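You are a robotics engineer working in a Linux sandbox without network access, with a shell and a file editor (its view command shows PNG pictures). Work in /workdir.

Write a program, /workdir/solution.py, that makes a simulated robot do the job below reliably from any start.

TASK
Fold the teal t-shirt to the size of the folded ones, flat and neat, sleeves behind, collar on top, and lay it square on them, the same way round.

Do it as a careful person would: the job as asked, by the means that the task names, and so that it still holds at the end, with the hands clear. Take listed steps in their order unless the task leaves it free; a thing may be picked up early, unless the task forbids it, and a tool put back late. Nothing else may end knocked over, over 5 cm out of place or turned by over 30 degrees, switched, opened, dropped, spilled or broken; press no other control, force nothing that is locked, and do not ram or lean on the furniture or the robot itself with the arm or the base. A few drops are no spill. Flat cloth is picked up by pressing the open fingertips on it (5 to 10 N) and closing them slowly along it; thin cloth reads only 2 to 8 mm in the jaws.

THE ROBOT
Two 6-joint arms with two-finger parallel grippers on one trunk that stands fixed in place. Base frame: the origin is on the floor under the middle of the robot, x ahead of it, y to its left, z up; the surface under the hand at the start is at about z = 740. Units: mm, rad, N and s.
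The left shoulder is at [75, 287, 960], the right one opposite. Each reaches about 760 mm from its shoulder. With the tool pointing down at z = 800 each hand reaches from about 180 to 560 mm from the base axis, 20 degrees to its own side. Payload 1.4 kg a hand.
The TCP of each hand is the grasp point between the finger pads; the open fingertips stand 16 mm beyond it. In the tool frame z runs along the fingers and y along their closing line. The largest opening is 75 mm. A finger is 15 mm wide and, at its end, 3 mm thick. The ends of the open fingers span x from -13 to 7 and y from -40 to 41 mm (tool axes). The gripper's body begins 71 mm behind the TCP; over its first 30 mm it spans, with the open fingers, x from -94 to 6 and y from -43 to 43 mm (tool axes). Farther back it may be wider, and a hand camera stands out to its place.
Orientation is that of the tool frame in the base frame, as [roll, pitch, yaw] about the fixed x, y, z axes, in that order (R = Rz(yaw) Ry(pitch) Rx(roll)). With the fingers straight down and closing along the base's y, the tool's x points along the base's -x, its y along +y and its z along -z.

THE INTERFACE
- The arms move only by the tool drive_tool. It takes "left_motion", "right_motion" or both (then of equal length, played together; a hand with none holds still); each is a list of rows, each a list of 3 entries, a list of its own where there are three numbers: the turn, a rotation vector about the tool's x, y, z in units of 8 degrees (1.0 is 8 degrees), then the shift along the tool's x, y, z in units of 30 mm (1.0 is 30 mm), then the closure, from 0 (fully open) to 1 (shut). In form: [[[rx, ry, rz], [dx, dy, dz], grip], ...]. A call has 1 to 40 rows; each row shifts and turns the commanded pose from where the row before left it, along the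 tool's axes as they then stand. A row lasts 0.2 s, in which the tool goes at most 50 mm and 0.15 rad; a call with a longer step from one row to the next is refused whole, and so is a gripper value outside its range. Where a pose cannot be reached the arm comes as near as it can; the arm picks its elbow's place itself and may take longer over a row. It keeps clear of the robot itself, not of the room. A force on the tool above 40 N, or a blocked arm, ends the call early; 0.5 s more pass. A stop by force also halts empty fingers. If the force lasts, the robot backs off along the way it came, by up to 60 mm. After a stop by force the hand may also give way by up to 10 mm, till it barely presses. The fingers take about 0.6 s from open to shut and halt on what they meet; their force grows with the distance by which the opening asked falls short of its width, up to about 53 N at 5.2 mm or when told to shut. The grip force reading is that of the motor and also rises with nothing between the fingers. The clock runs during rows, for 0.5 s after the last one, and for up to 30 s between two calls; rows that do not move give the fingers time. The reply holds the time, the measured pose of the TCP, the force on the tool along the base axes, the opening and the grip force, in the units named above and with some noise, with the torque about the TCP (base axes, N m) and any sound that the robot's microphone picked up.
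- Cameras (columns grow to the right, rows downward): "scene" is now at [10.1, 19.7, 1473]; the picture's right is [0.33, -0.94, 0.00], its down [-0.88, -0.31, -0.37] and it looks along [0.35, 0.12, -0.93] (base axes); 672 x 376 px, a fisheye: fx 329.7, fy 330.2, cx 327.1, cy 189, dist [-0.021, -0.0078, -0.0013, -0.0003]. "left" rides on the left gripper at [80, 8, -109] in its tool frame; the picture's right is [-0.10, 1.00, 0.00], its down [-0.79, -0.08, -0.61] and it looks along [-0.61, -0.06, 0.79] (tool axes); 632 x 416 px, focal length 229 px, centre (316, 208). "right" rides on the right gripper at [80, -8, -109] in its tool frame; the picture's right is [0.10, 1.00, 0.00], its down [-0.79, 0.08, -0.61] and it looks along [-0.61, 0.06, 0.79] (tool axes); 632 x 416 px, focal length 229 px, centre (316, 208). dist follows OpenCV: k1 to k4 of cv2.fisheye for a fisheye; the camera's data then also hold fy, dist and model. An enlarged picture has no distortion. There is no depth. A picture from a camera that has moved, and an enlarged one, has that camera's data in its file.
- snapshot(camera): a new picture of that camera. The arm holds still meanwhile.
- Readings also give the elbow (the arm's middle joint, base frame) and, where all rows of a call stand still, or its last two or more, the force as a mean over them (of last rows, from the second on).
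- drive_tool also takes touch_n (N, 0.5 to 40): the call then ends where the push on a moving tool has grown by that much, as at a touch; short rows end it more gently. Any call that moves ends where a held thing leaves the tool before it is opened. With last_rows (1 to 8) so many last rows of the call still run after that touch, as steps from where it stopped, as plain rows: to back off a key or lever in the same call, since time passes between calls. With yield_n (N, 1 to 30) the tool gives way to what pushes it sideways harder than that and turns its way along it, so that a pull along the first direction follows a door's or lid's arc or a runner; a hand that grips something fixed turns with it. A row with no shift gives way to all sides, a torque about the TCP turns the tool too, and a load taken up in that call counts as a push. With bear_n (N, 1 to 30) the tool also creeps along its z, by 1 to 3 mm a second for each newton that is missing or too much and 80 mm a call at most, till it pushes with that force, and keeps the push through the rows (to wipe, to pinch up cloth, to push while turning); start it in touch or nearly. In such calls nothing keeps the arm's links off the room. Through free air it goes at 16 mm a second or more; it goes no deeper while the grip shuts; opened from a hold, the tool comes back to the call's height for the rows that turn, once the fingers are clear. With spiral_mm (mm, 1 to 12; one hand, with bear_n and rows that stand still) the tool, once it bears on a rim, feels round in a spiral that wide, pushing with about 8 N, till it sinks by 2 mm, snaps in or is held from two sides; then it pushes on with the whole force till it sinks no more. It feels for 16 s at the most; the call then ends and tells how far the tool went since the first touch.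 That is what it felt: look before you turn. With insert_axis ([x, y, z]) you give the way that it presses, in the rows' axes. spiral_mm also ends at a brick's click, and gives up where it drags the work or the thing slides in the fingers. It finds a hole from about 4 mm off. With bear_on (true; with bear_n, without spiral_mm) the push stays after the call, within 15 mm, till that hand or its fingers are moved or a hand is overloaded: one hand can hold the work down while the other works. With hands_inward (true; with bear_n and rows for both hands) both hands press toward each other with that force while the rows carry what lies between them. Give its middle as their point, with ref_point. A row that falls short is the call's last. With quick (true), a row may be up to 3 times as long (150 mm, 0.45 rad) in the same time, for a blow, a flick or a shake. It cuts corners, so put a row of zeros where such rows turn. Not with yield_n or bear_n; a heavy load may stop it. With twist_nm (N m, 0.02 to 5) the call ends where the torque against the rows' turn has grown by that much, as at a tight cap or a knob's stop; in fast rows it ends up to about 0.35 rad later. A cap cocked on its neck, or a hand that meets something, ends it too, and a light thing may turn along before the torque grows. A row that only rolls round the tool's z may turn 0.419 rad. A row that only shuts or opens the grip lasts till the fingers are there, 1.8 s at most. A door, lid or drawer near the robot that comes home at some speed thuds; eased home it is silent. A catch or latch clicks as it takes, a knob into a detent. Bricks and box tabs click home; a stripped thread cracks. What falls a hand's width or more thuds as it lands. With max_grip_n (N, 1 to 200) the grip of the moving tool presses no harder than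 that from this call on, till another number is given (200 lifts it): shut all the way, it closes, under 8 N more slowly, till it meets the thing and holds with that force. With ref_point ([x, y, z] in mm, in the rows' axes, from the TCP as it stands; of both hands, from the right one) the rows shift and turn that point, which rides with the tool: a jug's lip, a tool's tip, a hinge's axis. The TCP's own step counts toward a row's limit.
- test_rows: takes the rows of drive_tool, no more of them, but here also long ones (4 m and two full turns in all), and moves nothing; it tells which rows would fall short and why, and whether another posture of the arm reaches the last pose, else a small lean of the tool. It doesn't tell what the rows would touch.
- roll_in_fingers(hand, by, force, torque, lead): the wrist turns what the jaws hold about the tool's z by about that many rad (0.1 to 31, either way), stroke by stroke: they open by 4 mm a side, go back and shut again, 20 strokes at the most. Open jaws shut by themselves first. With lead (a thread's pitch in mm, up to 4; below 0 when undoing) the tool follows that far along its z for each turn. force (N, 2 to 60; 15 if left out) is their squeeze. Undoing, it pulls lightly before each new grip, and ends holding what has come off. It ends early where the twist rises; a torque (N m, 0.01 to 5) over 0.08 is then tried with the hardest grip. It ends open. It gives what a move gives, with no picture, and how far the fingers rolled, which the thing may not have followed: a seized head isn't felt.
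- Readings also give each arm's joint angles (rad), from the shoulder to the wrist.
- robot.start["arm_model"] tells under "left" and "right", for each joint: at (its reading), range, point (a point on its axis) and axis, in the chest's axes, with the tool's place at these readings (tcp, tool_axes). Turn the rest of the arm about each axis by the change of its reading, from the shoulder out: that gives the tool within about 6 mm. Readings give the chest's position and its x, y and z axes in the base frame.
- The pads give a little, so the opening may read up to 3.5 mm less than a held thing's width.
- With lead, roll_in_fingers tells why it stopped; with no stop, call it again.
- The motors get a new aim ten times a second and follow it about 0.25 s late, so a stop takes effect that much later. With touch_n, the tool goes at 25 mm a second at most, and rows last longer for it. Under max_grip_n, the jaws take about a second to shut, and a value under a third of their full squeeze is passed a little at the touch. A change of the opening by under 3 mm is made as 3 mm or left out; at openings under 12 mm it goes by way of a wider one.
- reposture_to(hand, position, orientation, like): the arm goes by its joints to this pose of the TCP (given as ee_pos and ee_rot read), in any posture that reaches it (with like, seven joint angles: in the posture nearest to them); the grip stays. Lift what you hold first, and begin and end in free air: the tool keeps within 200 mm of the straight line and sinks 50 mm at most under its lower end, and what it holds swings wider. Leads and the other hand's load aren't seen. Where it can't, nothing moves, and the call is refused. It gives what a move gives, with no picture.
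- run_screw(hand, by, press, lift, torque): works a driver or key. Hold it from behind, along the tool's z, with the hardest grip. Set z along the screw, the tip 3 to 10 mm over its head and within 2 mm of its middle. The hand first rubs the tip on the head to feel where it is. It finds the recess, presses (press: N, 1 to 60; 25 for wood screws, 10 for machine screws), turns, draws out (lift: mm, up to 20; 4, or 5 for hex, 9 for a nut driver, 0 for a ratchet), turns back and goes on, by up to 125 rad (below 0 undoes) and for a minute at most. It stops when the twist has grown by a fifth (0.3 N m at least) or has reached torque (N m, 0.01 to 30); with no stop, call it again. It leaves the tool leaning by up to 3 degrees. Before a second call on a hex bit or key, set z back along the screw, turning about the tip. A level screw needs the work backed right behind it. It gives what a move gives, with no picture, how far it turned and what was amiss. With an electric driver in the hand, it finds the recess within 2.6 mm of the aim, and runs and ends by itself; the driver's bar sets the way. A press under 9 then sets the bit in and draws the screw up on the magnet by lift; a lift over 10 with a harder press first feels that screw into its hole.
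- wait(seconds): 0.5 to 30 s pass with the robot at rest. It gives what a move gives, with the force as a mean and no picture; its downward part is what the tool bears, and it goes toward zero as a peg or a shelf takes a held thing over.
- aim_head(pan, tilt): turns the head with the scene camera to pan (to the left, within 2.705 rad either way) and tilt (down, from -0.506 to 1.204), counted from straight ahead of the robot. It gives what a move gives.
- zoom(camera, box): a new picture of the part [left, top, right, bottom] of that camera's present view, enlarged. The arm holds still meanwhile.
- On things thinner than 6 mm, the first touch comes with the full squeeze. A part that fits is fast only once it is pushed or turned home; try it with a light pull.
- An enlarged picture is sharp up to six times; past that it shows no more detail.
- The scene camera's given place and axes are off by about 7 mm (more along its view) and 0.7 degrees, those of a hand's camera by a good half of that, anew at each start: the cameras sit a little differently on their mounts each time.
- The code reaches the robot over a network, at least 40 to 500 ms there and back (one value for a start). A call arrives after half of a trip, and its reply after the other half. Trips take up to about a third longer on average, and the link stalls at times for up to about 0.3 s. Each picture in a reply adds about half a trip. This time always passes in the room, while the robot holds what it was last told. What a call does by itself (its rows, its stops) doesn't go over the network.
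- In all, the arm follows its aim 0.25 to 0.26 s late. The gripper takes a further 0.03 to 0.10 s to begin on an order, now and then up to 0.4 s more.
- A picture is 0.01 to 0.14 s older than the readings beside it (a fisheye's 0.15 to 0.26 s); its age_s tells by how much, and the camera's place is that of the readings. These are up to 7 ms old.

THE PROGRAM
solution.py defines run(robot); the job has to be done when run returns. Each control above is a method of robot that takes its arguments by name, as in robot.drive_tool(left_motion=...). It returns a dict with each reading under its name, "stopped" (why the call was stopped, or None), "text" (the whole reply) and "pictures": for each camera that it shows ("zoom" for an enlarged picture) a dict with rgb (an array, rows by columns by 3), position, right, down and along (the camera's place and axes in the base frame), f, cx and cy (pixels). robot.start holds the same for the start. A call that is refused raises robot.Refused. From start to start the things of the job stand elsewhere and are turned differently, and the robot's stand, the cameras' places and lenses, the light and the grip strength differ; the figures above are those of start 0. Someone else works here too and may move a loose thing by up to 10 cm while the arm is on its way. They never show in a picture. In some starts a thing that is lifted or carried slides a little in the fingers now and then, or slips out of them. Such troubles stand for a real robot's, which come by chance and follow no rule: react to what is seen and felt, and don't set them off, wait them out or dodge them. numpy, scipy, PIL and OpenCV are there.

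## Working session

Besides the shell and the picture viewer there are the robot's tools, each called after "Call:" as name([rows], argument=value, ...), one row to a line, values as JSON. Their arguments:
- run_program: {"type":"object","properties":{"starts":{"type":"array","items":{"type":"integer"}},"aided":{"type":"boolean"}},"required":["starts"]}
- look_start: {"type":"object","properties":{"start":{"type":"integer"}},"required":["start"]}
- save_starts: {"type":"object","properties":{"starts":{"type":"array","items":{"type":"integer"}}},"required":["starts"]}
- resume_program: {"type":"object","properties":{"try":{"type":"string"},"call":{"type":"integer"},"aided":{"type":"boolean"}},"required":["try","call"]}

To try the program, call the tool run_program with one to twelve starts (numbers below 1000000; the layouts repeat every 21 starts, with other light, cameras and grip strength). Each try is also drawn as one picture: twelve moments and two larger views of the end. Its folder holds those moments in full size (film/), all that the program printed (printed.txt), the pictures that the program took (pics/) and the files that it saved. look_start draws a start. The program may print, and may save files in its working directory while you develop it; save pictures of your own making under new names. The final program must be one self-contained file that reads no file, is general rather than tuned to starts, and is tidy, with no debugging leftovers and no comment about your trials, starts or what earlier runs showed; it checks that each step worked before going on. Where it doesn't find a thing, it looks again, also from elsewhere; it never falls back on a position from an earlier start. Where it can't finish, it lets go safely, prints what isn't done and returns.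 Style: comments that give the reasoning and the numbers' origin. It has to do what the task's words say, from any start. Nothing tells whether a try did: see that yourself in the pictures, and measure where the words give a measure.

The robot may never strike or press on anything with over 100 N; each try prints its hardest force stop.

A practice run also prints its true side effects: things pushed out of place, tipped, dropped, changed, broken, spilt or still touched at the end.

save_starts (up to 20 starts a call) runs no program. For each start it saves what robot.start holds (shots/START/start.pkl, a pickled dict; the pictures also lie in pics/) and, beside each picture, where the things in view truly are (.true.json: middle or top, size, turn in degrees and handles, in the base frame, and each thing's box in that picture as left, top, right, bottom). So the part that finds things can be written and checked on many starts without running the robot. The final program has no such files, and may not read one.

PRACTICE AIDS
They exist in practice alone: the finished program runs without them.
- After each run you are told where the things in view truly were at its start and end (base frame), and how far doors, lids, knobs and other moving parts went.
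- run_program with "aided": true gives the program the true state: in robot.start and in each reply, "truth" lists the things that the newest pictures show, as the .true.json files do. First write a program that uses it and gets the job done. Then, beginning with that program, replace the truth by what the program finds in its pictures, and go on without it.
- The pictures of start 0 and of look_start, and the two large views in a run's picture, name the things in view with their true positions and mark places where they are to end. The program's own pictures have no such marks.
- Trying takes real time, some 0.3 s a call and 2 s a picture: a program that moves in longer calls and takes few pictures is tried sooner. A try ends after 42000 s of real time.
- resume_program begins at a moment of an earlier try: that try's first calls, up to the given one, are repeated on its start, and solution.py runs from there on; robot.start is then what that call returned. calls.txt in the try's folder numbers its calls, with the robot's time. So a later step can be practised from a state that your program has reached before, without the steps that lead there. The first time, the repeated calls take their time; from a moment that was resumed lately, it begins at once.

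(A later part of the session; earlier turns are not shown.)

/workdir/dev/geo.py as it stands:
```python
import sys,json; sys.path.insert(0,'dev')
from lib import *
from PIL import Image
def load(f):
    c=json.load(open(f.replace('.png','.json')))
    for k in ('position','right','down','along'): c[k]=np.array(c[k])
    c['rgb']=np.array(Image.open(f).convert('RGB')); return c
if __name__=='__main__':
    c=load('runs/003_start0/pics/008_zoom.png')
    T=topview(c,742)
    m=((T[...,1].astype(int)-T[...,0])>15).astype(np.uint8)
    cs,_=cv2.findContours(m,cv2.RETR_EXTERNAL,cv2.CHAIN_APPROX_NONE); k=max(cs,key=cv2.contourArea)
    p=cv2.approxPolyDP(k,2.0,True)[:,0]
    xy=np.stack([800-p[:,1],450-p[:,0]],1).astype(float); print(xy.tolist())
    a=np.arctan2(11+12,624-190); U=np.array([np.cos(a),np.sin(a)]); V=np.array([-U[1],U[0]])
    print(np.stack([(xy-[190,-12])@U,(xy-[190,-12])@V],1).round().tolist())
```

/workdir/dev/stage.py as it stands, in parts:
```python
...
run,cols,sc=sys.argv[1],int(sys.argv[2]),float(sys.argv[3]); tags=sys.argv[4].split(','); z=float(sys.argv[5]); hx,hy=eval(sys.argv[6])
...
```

Call:
run_program(starts=[336,359,381,404,426,449,471,496,351,375,397,409], aided=true)

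```text
start 336: the program ran to its end; ended at 189 s after 83 calls; force stops 0; side effects: guest pile was pushed out of place; guest tee is still touched; picture: runs/031_start336/film.png
truly, at the start (base frame, mm): teal t-shirt middle [421.0, 0.0, 742.0], its own corners (two of the hem, then the upper outer ends) [[199.0, -178.0, 742.0], [181.0, 154.0, 742.0], [523.0, 258.0, 743.0], [549.0, -246.0, 743.0]], the middle of its top edge [624.0, 11.0, 742.0], 100% lying open; folded white t-shirt middle [336.0, -409.0, 771.0], turned -73.0 degrees; folded yellow t-shirt middle [346.0, -398.0, 750.0], turned -75.0 degrees
truly, at the end (base frame, mm): teal t-shirt middle [326.0, -348.0, 885.0], its own corners (two of the hem, then the upper outer ends) [[429.0, -328.0, 942.0], [412.0, -284.0, 800.0], [339.0, -227.0, 784.0], [357.0, -345.0, 829.0]], the middle of its top edge [433.0, -342.0, 918.0], 16% lying open; folded white t-shirt middle [329.0, -275.0, 771.0], turned -82.0 degrees; folded yellow t-shirt middle [341.0, -266.0, 750.0], turned -85.0 degrees
TROUBLE a move was cut short down
real 1980 [4.0, 2.4, 2.0, 2.8, 4.8, 7.2]

start 359: the program ran to its end; ended at 221 s after 97 calls; force stops 0; side effects: none; picture: runs/031_start359/film.png
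truly, at the start (base frame, mm): teal t-shirt middle [421.0, 0.0, 742.0], its own corners (two of the hem, then the upper outer ends) [[199.0, -178.0, 742.0], [181.0, 155.0, 742.0], [523.0, 259.0, 743.0], [549.0, -246.0, 743.0]], the middle of its top edge [624.0, 11.0, 742.0], 100% lying open; folded white t-shirt middle [340.0, -376.0, 771.0], turned -108.0 degrees; folded yellow t-shirt middle [350.0, -374.0, 750.0], turned -111.0 degrees
truly, at the end (base frame, mm): teal t-shirt middle [324.0, -365.0, 795.0], its own corners (two of the hem, then the upper outer ends) [[422.0, -367.0, 790.0], [402.0, -409.0, 784.0], [376.0, -333.0, 783.0], [364.0, -423.0, 797.0]], the middle of its top edge [436.0, -367.0, 783.0], 27% lying open; folded white t-shirt middle [328.0, -368.0, 771.0], turned -108.0 degrees; folded yellow t-shirt middle [337.0, -367.0, 750.0], turned -111.0 degrees
real 2266 [2.9, 2.2, 3.6, 4.1, 6.6, 4.1]

start 381: the program ran to its end; ended at 206 s after 96 calls; force stops 0; side effects: none; picture: runs/031_start381/film.png
truly, at the start (base frame, mm): teal t-shirt middle [448.0, -11.0, 742.0], its own corners (two of the hem, then the upper outer ends) [[225.0, -189.0, 742.0], [208.0, 144.0, 742.0], [550.0, 247.0, 743.0], [576.0, -257.0, 743.0]], the middle of its top edge [651.0, 0.0, 742.0], 100% lying open; folded white t-shirt middle [410.0, -454.0, 771.0], turned -76.0 degrees; folded yellow t-shirt middle [420.0, -441.0, 750.0], turned -79.0 degrees
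truly, at the end (base frame, mm): teal t-shirt middle [408.0, -448.0, 795.0], its own corners (two of the hem, then the upper outer ends) [[499.0, -419.0, 790.0], [525.0, -450.0, 783.0], [401.0, -390.0, 782.0], [496.0, -484.0, 792.0]], the middle of its top edge [507.0, -407.0, 785.0], 25% lying open; folded white t-shirt middle [419.0, -454.0, 771.0], turned -73.0 degrees; folded yellow t-shirt middle [429.0, -444.0, 750.0], turned -75.0 degrees
real 2231 [4.2, 2.1, 1.8, 4.2, 7.5, 6.0]

start 404: the program ran to its end; ended at 176 s after 85 calls; force stops 0; side effects: guest pile was pushed out of place; guest tee is still touched; picture: runs/031_start404/film.png
truly, at the start (base frame, mm): teal t-shirt middle [421.0, -50.0, 742.0], its own corners (two of the hem, then the upper outer ends) [[199.0, -228.0, 742.0], [181.0, 104.0, 742.0], [523.0, 208.0, 743.0], [549.0, -296.0, 743.0]], the middle of its top edge [624.0, -39.0, 742.0], 100% lying open; folded white t-shirt middle [306.0, -453.0, 771.0], turned -75.0 degrees; folded yellow t-shirt middle [316.0, -441.0, 750.0], turned -78.0 degrees
truly, at the end (base frame, mm): teal t-shirt middle [318.0, -341.0, 905.0], its own corners (two of the hem, then the upper outer ends) [[413.0, -318.0, 923.0], [407.0, -299.0, 807.0], [325.0, -226.0, 783.0], [362.0, -326.0, 856.0]], the middle of its top edge [432.0, -335.0, 936.0], 16% lying open; folded white t-shirt middle [309.0, -292.0, 771.0], turned -85.0 degrees; folded yellow t-shirt middle [320.0, -287.0, 750.0], turned -88.0 degrees
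TROUBLE a move was cut short down
real 1906 [4.8, 3.2, 2.9, 3.6, 6.8, 5.2]

start 426: the program ran to its end; ended at 208 s after 96 calls; force stops 0; side effects: none; picture: runs/031_start426/film.png
truly, at the start (base frame, mm): teal t-shirt middle [421.0, 0.0, 742.0], its own corners (two of the hem, then the upper outer ends) [[199.0, -178.0, 742.0], [181.0, 154.0, 742.0], [523.0, 258.0, 743.0], [549.0, -246.0, 743.0]], the middle of its top edge [624.0, 11.0, 742.0], 100% lying open; folded white t-shirt middle [353.0, -408.0, 771.0], turned -105.0 degrees; folded yellow t-shirt middle [362.0, -408.0, 750.0], turned -107.0 degrees
truly, at the end (base frame, mm): teal t-shirt middle [335.0, -383.0, 797.0], its own corners (two of the hem, then the upper outer ends) [[436.0, -376.0, 790.0], [414.0, -418.0, 783.0], [378.0, -345.0, 782.0], [378.0, -421.0, 796.0]], the middle of its top edge [428.0, -402.0, 790.0], 25% lying open; folded white t-shirt middle [348.0, -398.0, 771.0], turned -108.0 degrees; folded yellow t-shirt middle [358.0, -396.0, 750.0], turned -110.0 degrees
real 2165 [3.2, 2.2, 2.2, 2.2, 5.8, 5.0]

start 449: the program ran to its end; ended at 207 s after 97 calls; force stops 0; side effects: none; picture: runs/031_start449/film.png
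truly, at the start (base frame, mm): teal t-shirt middle [521.0, 51.0, 742.0], its own corners (two of the hem, then the upper outer ends) [[299.0, -128.0, 742.0], [281.0, 205.0, 742.0], [623.0, 309.0, 743.0], [649.0, -195.0, 743.0]], the middle of its top edge [724.0, 61.0, 742.0], 100% lying open; folded white t-shirt middle [478.0, -333.0, 771.0], turned -72.0 degrees; folded yellow t-shirt middle [487.0, -322.0, 750.0], turned -75.0 degrees
truly, at the end (base frame, mm): teal t-shirt middle [467.0, -326.0, 798.0], its own corners (two of the hem, then the upper outer ends) [[554.0, -254.0, 783.0], [569.0, -376.0, 790.0], [474.0, -257.0, 783.0], [517.0, -354.0, 796.0]], the middle of its top edge [576.0, -332.0, 783.0], 26% lying open; folded white t-shirt middle [490.0, -323.0, 771.0], turned -80.0 degrees; folded yellow t-shirt middle [502.0, -312.0, 750.0], turned -83.0 degrees
real 2183 [4.6, 2.0, 2.9, 3.1, 7.1, 5.4]

start 471: the program ran to its end; ended at 188 s after 86 calls; force stops 0; side effects: none; picture: runs/031_start471/film.png
truly, at the start (base frame, mm): teal t-shirt middle [521.0, 51.0, 742.0], its own corners (two of the hem, then the upper outer ends) [[299.0, -128.0, 742.0], [281.0, 205.0, 742.0], [623.0, 309.0, 743.0], [649.0, -195.0, 743.0]], the middle of its top edge [724.0, 61.0, 742.0], 100% lying open; folded white t-shirt middle [481.0, -329.0, 771.0], turned -103.0 degrees; folded yellow t-shirt middle [491.0, -330.0, 750.0], turned -106.0 degrees
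truly, at the end (base frame, mm): teal t-shirt middle [471.0, -322.0, 796.0], its own corners (two of the hem, then the upper outer ends) [[581.0, -295.0, 787.0], [574.0, -394.0, 783.0], [500.0, -260.0, 783.0], [490.0, -382.0, 804.0]], the middle of its top edge [574.0, -343.0, 783.0], 26% lying open; folded white t-shirt middle [479.0, -327.0, 771.0], turned -105.0 degrees; folded yellow t-shirt middle [489.0, -327.0, 750.0], turned -107.0 degrees
real 2114 [3.5, 4.4, 2.1, 3.5, 6.4, 6.0]

start 496: the program ran to its end; ended at 186 s after 93 calls; force stops 0; side effects: none; picture: runs/031_start496/film.png
truly, at the start (base frame, mm): teal t-shirt middle [421.0, 100.0, 742.0], its own corners (two of the hem, then the upper outer ends) [[199.0, -78.0, 742.0], [181.0, 254.0, 742.0], [523.0, 358.0, 743.0], [549.0, -146.0, 743.0]], the middle of its top edge [624.0, 111.0, 742.0], 100% lying open; folded white t-shirt middle [276.0, -231.0, 771.0], turned -88.0 degrees; folded yellow t-shirt middle [286.0, -227.0, 750.0], turned -91.0 degrees
truly, at the end (base frame, mm): teal t-shirt middle [295.0, -188.0, 791.0], its own corners (two of the hem, then the upper outer ends) [[381.0, -141.0, 791.0], [407.0, -248.0, 783.0], [303.0, -149.0, 783.0], [339.0, -223.0, 792.0]], the middle of its top edge [400.0, -175.0, 784.0], 26% lying open; folded white t-shirt middle [305.0, -226.0, 771.0], turned -91.0 degrees; folded yellow t-shirt middle [314.0, -225.0, 750.0], turned -94.0 degrees
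real 1999 [3.5, 2.4, 1.9, 3.2, 7.4, 7.2]

start 351: the program ran to its end; ended at 226 s after 96 calls; force stops 0; side effects: none; picture: runs/031_start351/film.png
truly, at the start (base frame, mm): teal t-shirt middle [465.0, -51.0, 742.0], its own corners (two of the hem, then the upper outer ends) [[241.0, -227.0, 742.0], [227.0, 105.0, 742.0], [568.0, 206.0, 743.0], [591.0, -298.0, 743.0]], the middle of its top edge [668.0, -42.0, 742.0], 100% lying open; folded white t-shirt middle [362.0, -482.0, 771.0], turned -77.0 degrees; folded yellow t-shirt middle [373.0, -470.0, 750.0], turned -80.0 degrees
truly, at the end (base frame, mm): teal t-shirt middle [368.0, -485.0, 796.0], its own corners (two of the hem, then the upper outer ends) [[441.0, -474.0, 791.0], [485.0, -511.0, 783.0], [387.0, -428.0, 783.0], [433.0, -537.0, 795.0]], the middle of its top edge [475.0, -479.0, 786.0], 26% lying open; folded white t-shirt middle [378.0, -491.0, 771.0], turned -81.0 degrees; folded yellow t-shirt middle [390.0, -481.0, 750.0], turned -84.0 degrees
real 2366 [3.9, 2.2, 2.5, 4.2, 5.6, 7.0]

start 375: the program ran to its end; ended at 171 s after 79 calls; force stops 0; side effects: guest pile was pushed out of place; guest tee is still touched; picture: runs/031_start375/film.png
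truly, at the start (base frame, mm): teal t-shirt middle [421.0, 0.0, 742.0], its own corners (two of the hem, then the upper outer ends) [[199.0, -178.0, 742.0], [181.0, 155.0, 742.0], [523.0, 259.0, 743.0], [549.0, -246.0, 743.0]], the middle of its top edge [624.0, 11.0, 742.0], 100% lying open; folded white t-shirt middle [287.0, -370.0, 771.0], turned -94.0 degrees; folded yellow t-shirt middle [297.0, -371.0, 750.0], turned -97.0 degrees
truly, at the end (base frame, mm): teal t-shirt middle [263.0, -372.0, 885.0], its own corners (two of the hem, then the upper outer ends) [[373.0, -394.0, 925.0], [379.0, -362.0, 813.0], [210.0, -250.0, 783.0], [298.0, -347.0, 809.0]], the middle of its top edge [263.0, -425.0, 814.0], 18% lying open; folded white t-shirt middle [304.0, -315.0, 771.0], turned -93.0 degrees; folded yellow t-shirt middle [314.0, -316.0, 750.0], turned -96.0 degrees
TROUBLE a move was cut short down
real 2037 [3.8, 2.8, 4.2, 1.8, 6.3, 2.8]

start 397: the program ran to its end; ended at 98 s after 45 calls; force stops 1, the hardest at 44 N; side effects: guest tee is still touched; picture: runs/031_start397/film.png
truly, at the start (base frame, mm): teal t-shirt middle [416.0, -50.0, 742.0], its own corners (two of the hem, then the upper outer ends) [[199.0, -235.0, 742.0], [172.0, 97.0, 742.0], [510.0, 210.0, 743.0], [551.0, -293.0, 743.0]], the middle of its top edge [618.0, -34.0, 742.0], 100% lying open; folded white t-shirt middle [324.0, -491.0, 771.0], turned -79.0 degrees; folded yellow t-shirt middle [335.0, -479.0, 750.0], turned -82.0 degrees
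truly, at the end (base frame, mm): teal t-shirt middle [479.0, 52.0, 745.0], its own corners (two of the hem, then the upper outer ends) [[264.0, -6.0, 760.0], [247.0, 157.0, 747.0], [586.0, 262.0, 742.0], [597.0, 114.0, 750.0]], the middle of its top edge [678.0, 12.0, 742.0], 71% lying open; folded white t-shirt middle [324.0, -491.0, 771.0], turned -79.0 degrees
TROUBLE a move was cut short near
real 1011 [4.1, 2.6]

start 409: the program ran to its end; ended at 204 s after 86 calls; force stops 0; side effects: none; picture: runs/031_start409/film.png
truly, at the start (base frame, mm): teal t-shirt middle [506.0, 126.0, 742.0], its own corners (two of the hem, then the upper outer ends) [[300.0, -72.0, 742.0], [253.0, 258.0, 742.0], [584.0, 392.0, 743.0], [655.0, -108.0, 743.0]], the middle of its top edge [707.0, 154.0, 742.0], 100% lying open; folded white t-shirt middle [467.0, -352.0, 771.0], turned -88.0 degrees; folded yellow t-shirt middle [477.0, -348.0, 750.0], turned -91.0 degrees
truly, at the end (base frame, mm): teal t-shirt middle [431.0, -309.0, 799.0], its own corners (two of the hem, then the upper outer ends) [[470.0, -253.0, 783.0], [489.0, -336.0, 795.0], [493.0, -297.0, 783.0], [474.0, -309.0, 787.0]], the middle of its top edge [526.0, -254.0, 796.0], 25% lying open; folded white t-shirt middle [461.0, -332.0, 771.0], turned -88.0 degrees; folded yellow t-shirt middle [471.0, -328.0, 750.0], turned -91.0 degrees
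real 2173 [3.4, 3.4, 3.4, 1.9, 4.7, 6.8]
```

```bash
cd /workdir
for d in runs/031_start*; do echo "== $d $(grep VAR $d/log.txt)"; grep -E 'hem u|piece \[|laid top|packet top|    !' $d/log.txt | cut -c1-200; done; python3 dev/stage.py 031 4 1.4 packet 795 '(150,150)'
```

```text
== runs/031_start336 VAR {} 0 {}
  hem u -2 440 v -61:166 -68:166 -70:166 -75:250 -78:149
    ! stopped in row 12 (right hand): the held thing left the tool; the commanded pose is now the measured one
    ! stopped in row 1 (left hand): the held thing left the tool; the commanded pose is now the measured one
  piece [318.6 -53.4   0. ] -3.3 len 229.0 span 327.0 edge [-1.4  1.   0.5  0.3 -0.6 -0.2  0.2]
    ! stopped in row 7 (left hand): the held thing left the tool; the commanded pose is now the measured one
    ! stopped in row 1 (left hand): the held thing left the tool; the commanded pose is now the measured one
    ! stopped in row 7 (right hand): the held thing left the tool; the commanded pose is now the measured one
    ! stopped in row 2 (right hand): the held thing left the tool; the commanded pose is now the measured one
    ! left hand out of reach, approached as far as the arm can: row 5 (row 5: the arm would meet the other arm; short by 6.0 mm and 0.0 rad)
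== runs/031_start351 VAR {} 0 {}
  hem u -2 441 v -50:166 -56:166 -60:166 -69:249 -74:153
  piece [328.3 -73.5   0. ] -0.6 len 233.0 span 323.0 edge [ 0.7  1.  -0.7 -0.5  1.8  0.1  0.3]
  laid top 103.0 bottom -100.0 far [-99.  40.] mid [-97.  29.] near [-88.  32.] sun [[ -4. -35.]]
  packet top 111.0 bottom -105.0 far [-90. 112.] mid [-86. 112.] near [-82. 101.] sun [[-4. -7.]]
== runs/031_start359 VAR {'high': 36, 'sink': 18, 'sweep': 75, 'short': 85} 0 {}
  hem u -1 449 v -59:166 -65:167 -67:166 -69:252 -72:169
  piece [339.6 -55.8   0. ] 1.6 len 236.0 span 327.0 edge [-0.9  0.5  0.6  1.  -0.7 -0.4 -0.1]
  laid top 143.0 bottom -102.0 far [-87.  63.] mid [-89.  45.] near [-90.  43.] sun [[-1. -6.]]
  packet top 122.0 bottom -110.0 far [-87. 108.] mid [-89. 104.] near [-91.  88.] sun [[-1.  5.]]
== runs/031_start375 VAR {'high': 36, 'sink': 18, 'sweep': 75, 'short': 85} 0 {}
  hem u -1 435 v -43:166 -50:166 -56:166 -65:252 -72:142
  piece [300.5 -39.5   0. ] -3.9 len 238.0 span 318.0 edge [-0.1  0.6  0.4 -0.3 -0.2 -0.3 -0.2]
    ! left hand out of reach, approached as far as the arm can: row 4 (row 4: the arm would meet the other arm; short by 7.0 mm and 0.0 rad)
== runs/031_start381 VAR {} 12 {}
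  hem u -1 440 v -36:166 -47:167 -54:166 -62:253 -69:153
  piece [317.8 -64.8   0. ] 3.7 len 233.0 span 321.0 edge [-2.5  0.5  0.7  1.1  0.  -0.   0.3]
  laid top 110.0 bottom -106.0 far [-79.  23.] mid [-81.  20.] near [-79.  35.] sun []
  packet top 114.0 bottom -110.0 far [-73. 125.] mid [-74. 124.] near [-69.  94.] sun [[-10.  10.]]
== runs/031_start397 VAR {} 12 {}
  hem u -3 437 v -53:166 -58:166 -62:166 -68:248 -74:143
    ! stopped in row 3 (left hand): the force on the tool passed its limit at 44 N (the readings are from after the stop); the commanded pose is now the measured one
== runs/031_start404 VAR {'high': 36, 'sink': 18, 'sweep': 75, 'short': 85} 12 {}
  hem u -2 441 v -51:166 -54:166 -58:166 -63:254 -69:154
  piece [330.6 -60.9   0. ] 2.9 len 237.0 span 321.0 edge [ 0.4  0.2  0.3  0.6  0.4 -0.6 -0.1]
    ! left hand out of reach, approached as far as the arm can: row 2 (row 2: the arm would meet the other arm; short by 4.0 mm and 0.0 rad)
== runs/031_start409 VAR {'high': 36, 'sink': 18, 'sweep': 75, 'short': 85} 12 {}
  hem u -2 443 v -65:166 -70:166 -70:166 -72:252 -73:160
  piece [306.1 -49.7   0. ] 3.8 len 230.0 span 335.0 edge [ 9.7 -1.  -6.7 -7.  -1.4  3.3  3.7]
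  laid top 89.0 bottom -115.0 far [-63.  31.] mid [-93.  28.] near [-92.  49.] sun []
  packet top 90.0 bottom -129.0 far [-62. 125.] mid [-93. 126.] near [-92. 124.] sun [[-13.  27.]]
== runs/031_start426 VAR {} 0 {'skew': 10, 'ahead': 6}
  hem u -2 433 v -50:166 -61:167 -67:166 -75:250 -80:140
  piece [333.  -51.8   0. ] -1.8 len 230.0 span 325.0 edge [-0.5  0.3  1.1  0.  -0.2 -0.5  0.3]
  laid top 101.0 bottom -117.0 far [-87.  33.] mid [-88.  28.] near [-82.  39.] sun [[-11. -26.]]
  packet top 102.0 bottom -117.0 far [-82. 123.] mid [-83. 115.] near [-81.  92.] sun [[-14. -10.]]
== runs/031_start449 VAR {'high': 36, 'sink': 18, 'sweep': 75, 'short': 85} 0 {'skew': 10, 'ahead': 6}
  hem u -1 430 v -48:166 -59:166 -66:166 -76:249 -78:130
    ! stopped in row 11 (right hand): the held thing left the tool; the commanded pose is now the measured one
  piece [328.4 -62.    0. ] -4.0 len 225.0 span 326.0 edge [-0.6  0.3  0.6  0.7 -0.1 -1.4 -0.1]
  laid top 100.0 bottom -107.0 far [-95.  27.] mid [-97.  26.] near [-94.  46.] sun [[-10. -42.]]
  packet top 100.0 bottom -109.0 far [-94. 124.] mid [-94. 124.] near [-92.  79.] sun [[-12. -32.]]
== runs/031_start471 VAR {} 12 {'skew': 10, 'ahead': 6}
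  hem u -2 437 v -68:166 -69:166 -72:166 -74:251 -76:146
  piece [338.7 -66.8   0. ] -0.8 len 223.0 span 329.0 edge [-0.9 -0.5  0.8  0.2 -0.5 -0.2  0.1]
  laid top 124.0 bottom -100.0 far [-79.  63.] mid [-91.  50.] near [-89.  35.] sun [[ -7. -28.]]
  packet top 116.0 bottom -104.0 far [-79. 118.] mid [-91. 120.] near [-89.  87.] sun [[ -5. -17.]]
== runs/031_start496 VAR {'high': 36, 'sink': 18, 'sweep': 75, 'short': 85} 12 {'skew': 10, 'ahead': 6}
  hem u -2 441 v -73:166 -73:167 -69:166 -69:251 -69:158
  piece [336.2 -31.1   0. ] 1.4 len 229.0 span 324.0 edge [ 0.4  0.8  0.2 -0.4 -0.8 -0.4  0.8]
  laid top 111.0 bottom -100.0 far [-58.  40.] mid [-64.  29.] near [-67.  54.] sun []
  packet top 115.0 bottom -105.0 far [-55. 153.] mid [-65. 152.] near [-67. 135.] sun [[-14.  30.]]
(838, 1676, 3)
```

View /workdir/pics/sheet.png

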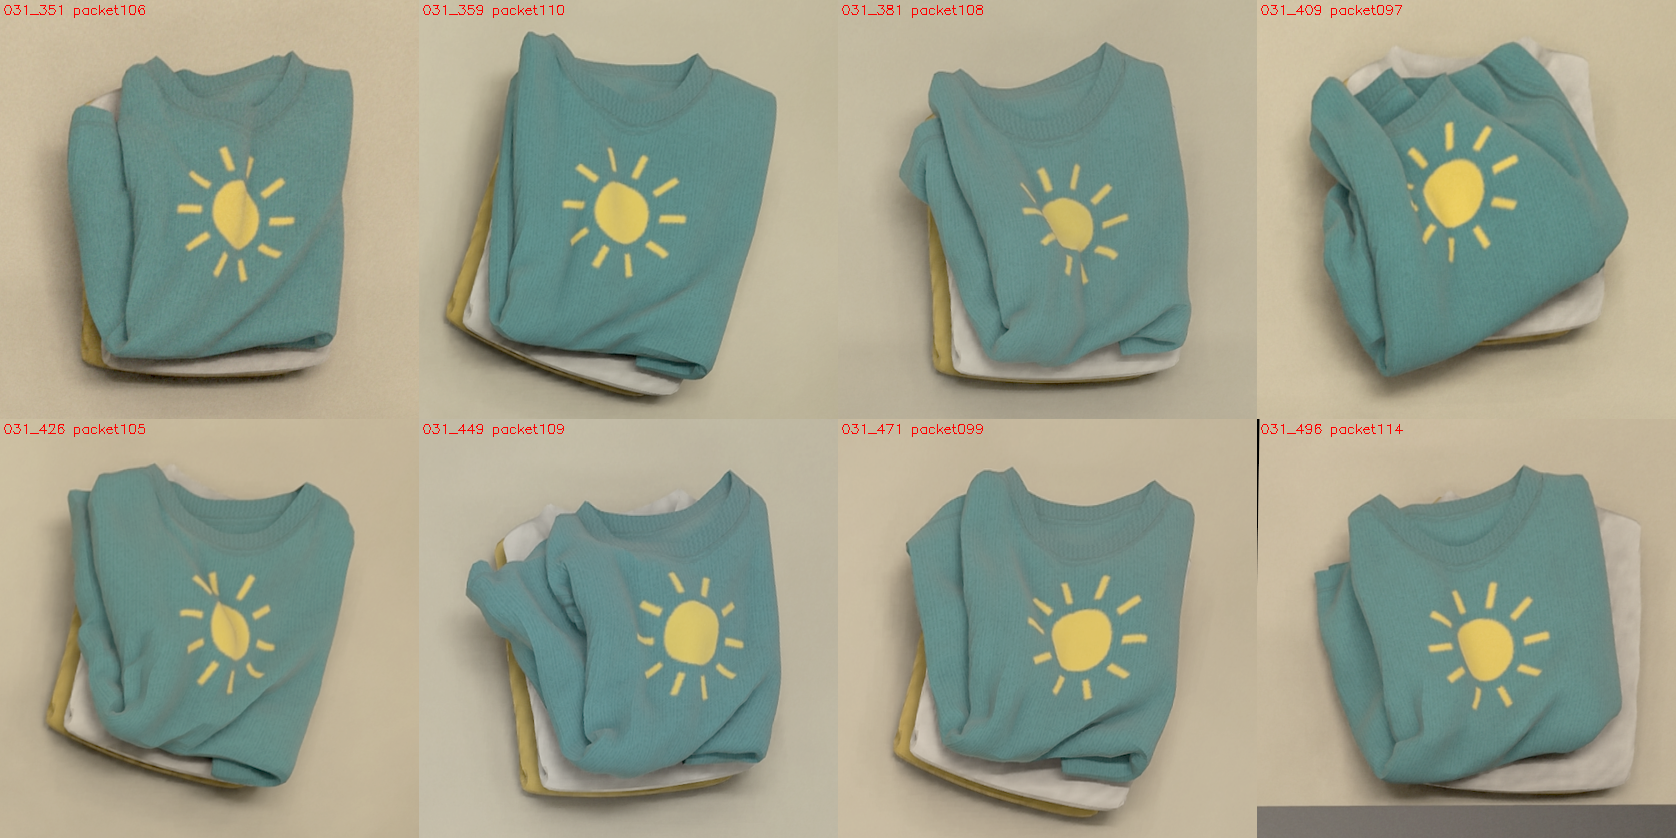

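```bash
cd /workdir && python3 dev/stage.py 031 4 1.1 piece 750 '(140,190)'; cp pics/sheet.png pics/sheet2.png; python3 dev/stage.py 031 6 .62 side 745 '(250,215)'
```

```text
(921, 1668, 3)
(618, 1590, 3)
```

View /workdir/pics/sheet2.png

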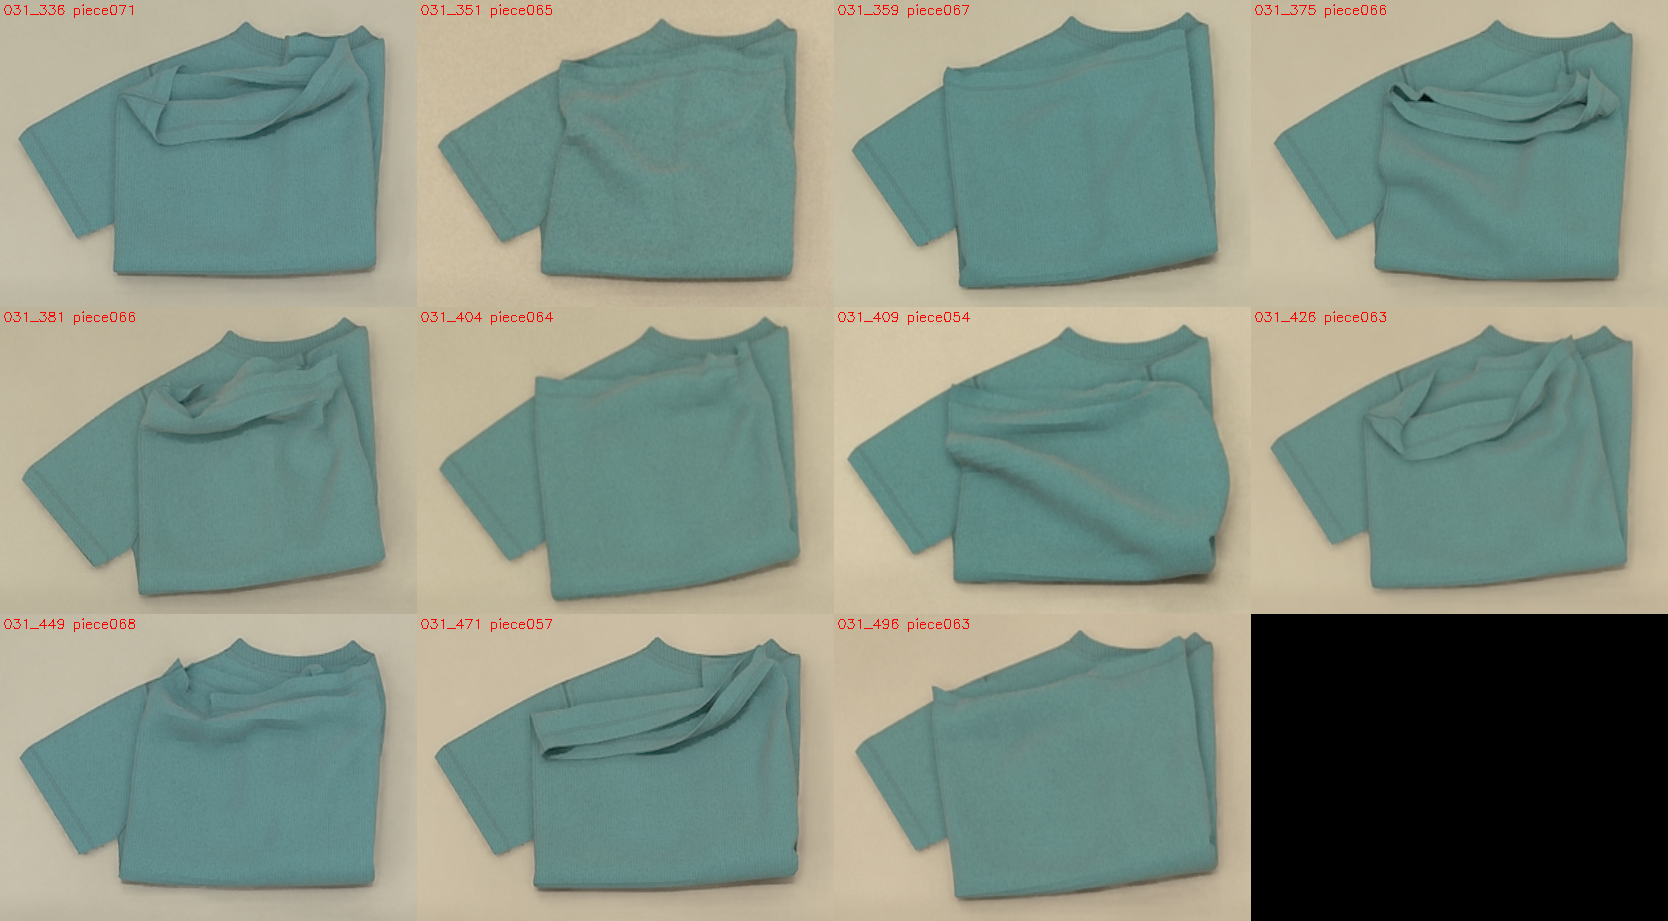

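View /workdir/pics/sheet.png

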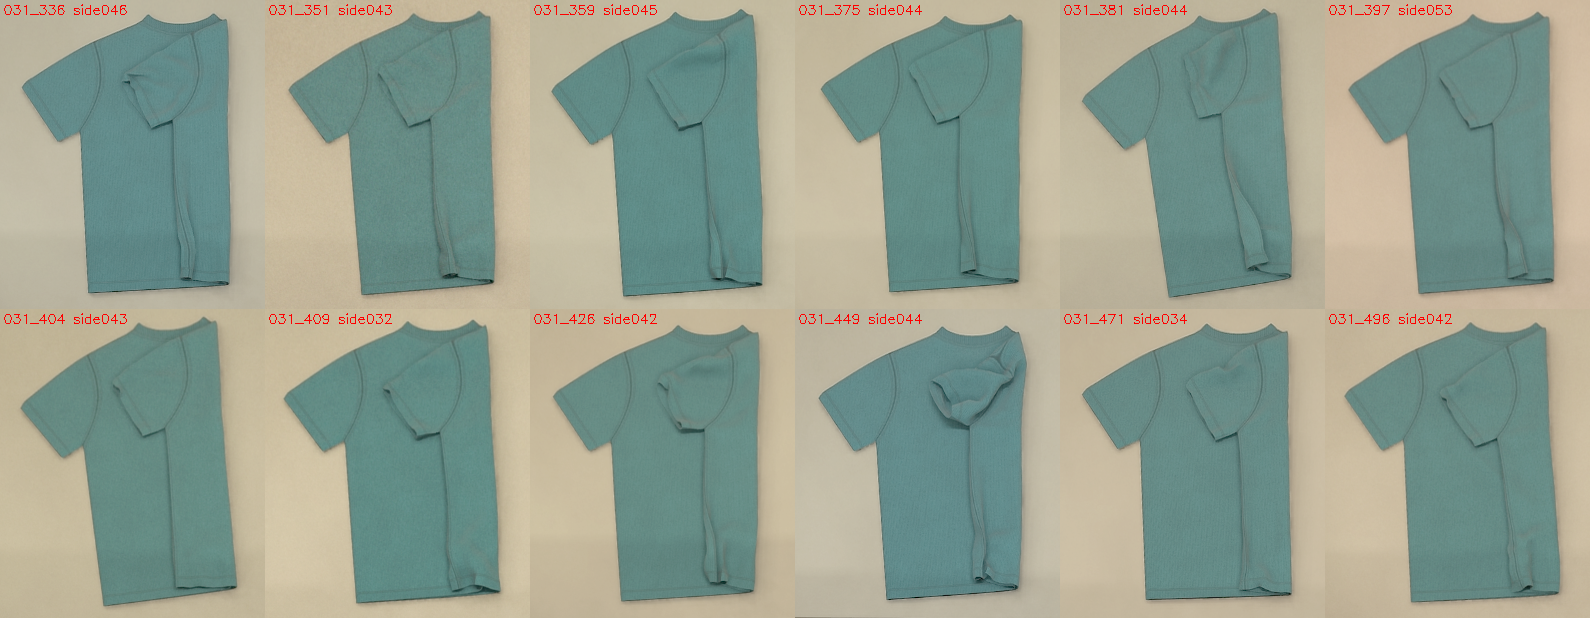

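```bash
cd /workdir && cat dev/x6.py dev/packets.py; diff dev/job_F1.py dev/job_024.py | grep '^<' | cut -c3- | cut -c1-260; for d in runs/020_start*; do echo $d $(ls $d/pics | grep zoom.png | tr '\n' ' '); done
```

```text
def run(robot):
    t0 = time.time(); j = Job(robot); a = j.arms
    k, layout = divmod(START, 21)
    try:
        a.call('aim_head', pan=0., tilt=1.1); a.park(); j.see_pile(); j.look()
        j.draw_near()
        p = j.shirt.points; near = p[p[:, 0] < p[:, 0].min() + 120]
        side = -1 if near[:, 1].min() + near[:, 1].max() > 26 else 1
        to = j.fold_side(side); j.look(745, 6); print(j.profile(to)); j.span = (-330, 330)
        to = j.roll_over(side); j.look(747, 10); print('roll', side, j.profile(to))
        home = j.see_pile()
        j.fetch_pile(Frame((np.clip(home.origin[0], 375, 405), j.shirt.points[:, 1].min() - 120), -2))
        j.lay(**[dict(), dict(inset=28, lean=26, hang=50, last=30)][k % 2]); j.see_packet()
        j.return_pile(home)
    except Trouble as e:
        say('TROUBLE', e)
    say('real', round(time.time() - t0), j.widths)
import sys,glob,os,re; sys.path.insert(0,'dev')
from geo import load,project
import numpy as np, cv2
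# packets.py run first count scale ncols : the zooms taken after the last hand picture, one column per try
run,first,count,sc=sys.argv[1],int(sys.argv[2]),int(sys.argv[3]),float(sys.argv[4]); cols=[]; H=int(300*sc)
for d in sorted(glob.glob(f'runs/{run}*'),key=lambda d:(d[5:8],int(d.split('start')[1].split('_')[0]))):
    last=max(int(os.path.basename(f)[:3]) for f in glob.glob(d+'/pics/*left.png'))
    fs=[f for f in sorted(glob.glob(d+'/pics/*zoom.png')) if int(os.path.basename(f)[:3])>last]; col=[]
    if not fs: continue
    for w in range(first,first+count):
        if not -len(fs)<=w<len(fs): col.append(np.zeros((H,H,3),np.uint8)); continue
        c=load(fs[w])
        def tv(x0,x1,y0,y1,sc):
            X,Y=np.meshgrid(np.arange(x1,x0,-1/sc),np.arange(y1,y0,-1/sc),indexing='ij')
            uv=project(c,np.stack([X,Y,X*0+795],-1)).astype(np.float32)
            return cv2.remap(c['rgb'],uv[...,0],uv[...,1],cv2.INTER_LINEAR),X,Y
        im,X,Y=tv(150,800,-750,100,.3); m=im[...,1].astype(int)+im[...,2]>2.4*im[...,0]+10
        x,y=round(X[m].mean()),round(Y[m].mean())
        im=cv2.resize(tv(x-150,x+150,y-150,y+150,sc)[0],(H,H)); im=np.ascontiguousarray((255*(im/255.)**.7).astype(np.uint8))
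        cv2.putText(im,d[9:].replace('start','')+'/'+os.path.basename(fs[w])[:3],(3,14),0,.45,(255,0,0),1); col.append(im)
    cols.append(np.vstack(col))
n=int(sys.argv[5]) if len(sys.argv)>5 else len(cols)
while len(cols)%n: cols.append(cols[0]*0)
S=np.vstack([np.hstack(cols[i:i+n]) for i in range(0,len(cols),n)]); cv2.imwrite('pics/sheet.png',S[...,::-1]); print(S.shape)
        self.scene = self.arms.call('snapshot', camera='scene')['pictures']['scene']
    def pinch(self, spots, width=40., force=8., rows=12, z=CLOTH, tries=3):
            todo = [h for h in todo if not 1.5 < a.width(h) < 12]
    def hold_edge(self, side, f, near, far, z):
        own, cross = HANDS[::side]
        spot = lambda u, v: (f.at(u, side * v), (f.angle, 0, 0), -side * f.v)
        landed = self.pinch({cross: spot(*near)}, z=z)
        tip, R = a.planned(cross)
        a.must(a.plan({cross: [(tip + 14 * UP * t, angles(R) + ((f.angle, -10, side * 35) - angles(R)) * t, 0) for t in (.25, .5, .75, 1)]}), tag='lean')
        landed.update(self.pinch({own: spot(*far)}, z=z))
        return {h: f.local(landed[h]) * [1, side] for h in HANDS}

    def swing(self, side, to, arc_of, sweep, sink):
        """drags the held points to the start of arc_of, carries them along it and lets go with a sweep"""
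        a = self.arms
        own, cross = HANDS[::side]
        y0 = {h: angles(a.planned(h)[1]) for h in HANDS}; p0 = {h: a.planned(h)[0] for h in HANDS}
        inward = -side * to.v
        for lean, pitch in ((35, -10), (35, 0), (45, 0), (28, 0)):
            want = {own: np.array([to.angle, 0, 0]), cross: np.array([to.angle, pitch, side * lean])}
            first = {h: arc_of(h, 0) for h in HANDS}
            n = int(max(np.linalg.norm(first[own] - p0[own]) / 14, 6))
            drag, arc, away = ({h: [] for h in HANDS} for _ in range(3))
            for h in HANDS:
                for t in np.linspace(0, 1, n + 1)[1:]:
                    drag[h].append((p0[h] + (first[h] - p0[h]) * [t, t, min(1, 3 * t)], y0[h] + (want[h] - y0[h]) * min(1, n * t / 6), 0))
                arc[h] = [(arc_of(h, k), want[h], 0) for k in np.linspace(0, 1, 21)[1:]]
                for t in (0, *np.linspace(.1, 1, 7)):
                    away[h].append((arc[h][-1][0] + inward * sweep * t - UP * t * sink, want[h], 30))
                for t in (.5, 1):
                    away[h].append((arc[h][-1][0] + inward * sweep + UP * t * 45, want[h], 30))
            drag, arc, away = a.plan(drag), a.plan(arc), a.plan(away)
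            if a.clear({h: drag[h] + arc[h] + away[h] for h in HANDS}):
                break
        print('  lean', lean, pitch)
        a.must(drag, tag='drag'); a.settle({h: drag[h][-1][:2] for h in HANDS}, tries=1, tolerance=6); a.show('drag')
        a.must(arc, tag='fold'); a.settle({h: arc[h][-1][:2] for h in HANDS}, tries=1); a.show('fold')
        print('   goal', *[arc[h][-1][0] for h in HANDS])
        away = {h: [(T + a.planned(h)[0] - arc[h][-1][0], R, w) for T, R, w in away[h]] for h in HANDS}
        for i, k in ((0, 1), (1, 8), (8, 10)):
    def fold_side(self, side, crease=81., high=35):
        f, tip = self.edge_frame(side)
        own, cross = HANDS[::side]
        uv = self.hold_edge(side, f, (38, 166 - 8), (tip[0] - 8, abs(tip[1]) - 15), CLOTH)
        for h in HANDS:
            uv[h][1] -= 18
        r = {own: uv[own][1] - crease - 14, cross: max(uv[cross][1] - crease - 4, 8)}
        to = Frame((f.origin[0], side * max(side * f.origin[1] + 20, -50)), f.angle)
            return to.at(uv[h][0], side * (uv[h][1] - r[h] * (1 - np.cos(np.pi * k))), CLOTH + 18 + (high - 18) * k + (.85 * r[h] + 8) * np.sin(np.pi * k))
        self.swing(side, to, arc_of, 70, 13)
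    def roll_over(self, side, far=380., high=50, sweep=50, sink=12, short=25, lift=70):
        f, _ = self.edge_frame(-side)
        near, far = ((u, (side * p[abs(p[:, 0] - u) < 8, 1]).max() - 8) for u in (45, far))
        print('  crease', near[1] + 8, far[1] + 8)
        uv = self.hold_edge(side, f, near, far, CLOTH + 2)
        to = Frame((max(f.origin[0], 210), 15 if side > 0 else -20), 0)
        def arc_of(h, k):
            c = uv[h][1] + 8
            top = c + 65
            t0, t1 = np.arcsin(lift / top), np.pi - np.arcsin(high / top)
            t = t0 + (t1 - t0) * k
            return to.at(uv[h][0], side * np.interp(-np.cos(t), (-np.cos(t0), -np.cos(t1)), (154 + c, short - c)), CLOTH + top * np.sin(t))
        self.swing(side, to, arc_of, sweep, sink)
    def strip_frame(self):
        p = self.shirt.points
        (x, y), _, angle = cv2.minAreaRect(p.astype(np.float32))
        f = Frame((x, y), (angle + 45) % 90 - 45)
        for _ in range(2):
            uv = f.local(p); us = np.linspace(uv[:, 0].min() + 30, uv[:, 0].max() - 60, 12)
            lo = np.array([uv[abs(uv[:, 0] - u) < 5, 1].min() for u in us]); hi = np.array([uv[abs(uv[:, 0] - u) < 5, 1].max() for u in us])
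            k, c = np.polyfit(us, (lo + hi) / 2, 1)
            f = Frame(f.at(0, c), f.angle + np.degrees(k))
        uv = f.local(p)
        f = Frame(f.at(np.median(uv[(abs(uv[:, 1]) < 70) & (uv[:, 0] < 0), 0]), 0), f.angle)
        return f, f.local(p)[:, 0].max(), (hi - lo)[0]

    def draw_near(self):
        f, _ = self.edge_frame(1)
        if f.origin[0] < 235:
            return
        y = int(f.origin[1] - MAP_Y[0]); hem = int(self.shirt.points[:, 0].min() - MAP_X[0])
        line = np.median(self.shirt.view[:hem - 8, y - 150:y + 150].astype(float), axis=1)
        other = np.flatnonzero(abs(line / line[-1] - 1).max(1) > .15)
        edge = MAP_X[other.max(initial=0)]
        pull = min(MAP_X[hem] - edge - 4, f.origin[0] - 200)
        print('  table edge', edge, 'pull', round(pull))
        if pull > 22:
            self.press_slide({h: (f.at(35, SIDE[h] * 95), 0) for h in HANDS}, CLOTH, np.array([-pull, 0, 0]), 7)
            self.look()

    def fetch_pile(self, goal):
        for _ in range(4):
            pile = self.see_pile()
            far = np.linalg.norm(shift)
            if far < 22 and abs(turn) < 7:
                return
            if far < 4 * abs(turn):
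                shift, turn = shift + [70, -30, 0], turn / 2
        self.see_pile()
    def see_packet(self):
        self.look(795)
        sides = lambda lo, hi: np.array([k(uv[(lo < uv[:, 0]) & (uv[:, 0] < hi), 1]) for k in (np.min, np.max)])
        m = dict(top=uv[:, 0].max(), bottom=uv[abs(uv[:, 1]) < 40, 0].min(), far=sides(35, 95), mid=sides(-35, 35), near=sides(-85, -45), sun=self.pile.local(self.shirt.sun))

    def lay(self, top_len=238., inset=22., over=12., spread=4., width=50., tilt=35., end_u=-88., end_z=24., lean=22., hang=45., last=27., again=1):
        a, pile = self.arms, self.pile
        f, length, wide = self.strip_frame()
        waist = length - top_len
        p = f.local(self.shirt.points); row = p[abs(p[:, 0] - waist) < 8, 1]
        edge = {'left': row.max(), 'right': row.min()}
        print('  strip', f.origin, round(f.angle, 1), self.profile(f), 'sun', f.local(self.shirt.sun))
        landed = self.pinch({h: (f.at(waist, edge[h] - SIDE[h] * inset), (f.angle - SIDE[h] * 90, lean, 0), -SIDE[h] * f.v) for h in HANDS}, z=CLOTH + 3, width=width, rows=14)
        p0 = {h: a.planned(h)[0] for h in HANDS}; half = np.linalg.norm(p0['left'] - p0['right']) / 2
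        apart = np.linalg.norm(landed['left'] - landed['right']) / 2 + spread
        mid = (p0['left'] + p0['right']) / 2
        offset = f.local((landed['left'] + landed['right']) / 2)[1] - (edge['left'] + edge['right']) / 2
        def paths(steps):
            return a.plan({h: [(Frame(c, angle).at(0, SIDE[h] * gap, c[2]), (angle - SIDE[h] * 90, lean, SIDE[h] * tilt), 0) for c, angle, gap, lean, tilt in steps] for h in HANDS}, weights=(1, 1, .1))
        top = PILE_TOP + top_len - width / 2 + 15
        far, near = pile.at(114 + over, offset, top), pile.at(end_u, offset, PILE_TOP + end_z)
        up = [(mid + UP * (top - mid[2]) * t, f.angle, np.interp(t, (0, .3), (half, apart)), np.interp(t, (0, .5), (lean, hang)), tilt * t) for t in np.linspace(0, 1, 18)[1:]]
        a.track(paths(up), 1, 'up')
        above, angle = up[-1][:2]
        for attempt in range(3):
            n = 2 + int(np.linalg.norm(far - above) / 14)
            a.track(paths([(above + (far - above) * t, angle + (pile.angle - angle) * t, apart, hang, tilt) for t in np.linspace(0, 1, n + 1)[1:]]), 1 + (n > 8), 'carry'); a.show('far')
            low = far - 20 * UP
            down = paths([(low + (near - low) * [t + .25 * t * (1 - t), t + .25 * t * (1 - t), t - .25 * t * (1 - t)], pile.angle, apart, np.interp(t, (.45, 1), (hang, last)), tilt) for t in np.linspace(0, 1, 22)])
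            a.track(down, 2, 'down'); a.settle({h: down[h][-1][:2] for h in HANDS}, tries=1, tolerance=5); a.show('laid')
            m = self.see_packet()
            e_far, e_near = np.array([m['top'] - 122, m['far'].mean()]), np.array([0, m['near'].mean()])
            if attempt == 2 or attempt >= again and max(abs(e_far).max(), abs(e_near).max()) < 9:
                break
            above, angle = far, pile.angle
            a.track({h: down[h][::-1] + [(down[h][0][0] + 20 * UP, *down[h][0][1:])] for h in HANDS}, 2, 'back')
            far, near = far - pile.at(*e_far) + pile.origin, near - pile.at(*e_near) + pile.origin
        a.drive({h: [(*a.planned(h), w) for w in (10, 20, 28)] for h in HANDS}, tag='open')
        away = {}
        for h in HANDS:
            tip, R = a.planned(h)
            away[h] = [(tip + t * (SIDE[h] * 35 * pile.v + 30 * UP), angles(R), 28) for t in (.25, .5, .75, 1)]
            away[h].append((away[h][-1][0] + 40 * UP, angles(R), 28))
        a.drive(a.plan(away, weights=(1, 1, .1)), tag='off')
        a.park()
runs/020_start116 005_zoom.png 033_zoom.png 064_zoom.png 099_zoom.png 106_zoom.png 114_zoom.png
runs/020_start24 004_zoom.png 033_zoom.png 064_zoom.png 090_zoom.png 097_zoom.png 106_zoom.png
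runs/020_start35 005_zoom.png 034_zoom.png 064_zoom.png 099_zoom.png 106_zoom.png 115_zoom.png
runs/020_start43 005_zoom.png 032_zoom.png 060_zoom.png 094_zoom.png 101_zoom.png 109_zoom.png
runs/020_start49 005_zoom.png 015_zoom.png 043_zoom.png 072_zoom.png 098_zoom.png 105_zoom.png 113_zoom.png
runs/020_start61 005_zoom.png 036_zoom.png 066_zoom.png 092_zoom.png 099_zoom.png 108_zoom.png
runs/020_start65 005_zoom.png 033_zoom.png 063_zoom.png 089_zoom.png 096_zoom.png 105_zoom.png
runs/020_start73 005_zoom.png 015_zoom.png 042_zoom.png 070_zoom.png 096_zoom.png 103_zoom.png 111_zoom.png
runs/020_start75 005_zoom.png 034_zoom.png 062_zoom.png 088_zoom.png 095_zoom.png 104_zoom.png
runs/020_start8 005_zoom.png 014_zoom.png 044_zoom.png 073_zoom.png 099_zoom.png 106_zoom.png 114_zoom.png
runs/020_start84 004_zoom.png 032_zoom.png 059_zoom.png 088_zoom.png 095_zoom.png 104_zoom.png
runs/020_start97 005_zoom.png 032_zoom.png 066_zoom.png 102_zoom.png 109_zoom.png 118_zoom.png
```

```bash
cd /workdir && python3 dev/ends.py 020 6 .92 '[-2]' 795 '(150,150)'; cp pics/sheet.png pics/a.png; python3 dev/ends.py 022 6 .92 '[-1]' 795 '(150,150)' >/dev/null; python3 dev/packets.py 022 1 1 .92 6;  python3 -c "
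import cv2,numpy as np
a,b=cv2.imread('pics/a.png'),cv2.imread('pics/sheet.png'); b=cv2.resize(b,(a.shape[1],b.shape[0])); cv2.imwrite('pics/sheet.png',np.vstack([a,b]))"
```

```text
(550, 1650, 3)
(552, 1656, 3)
```

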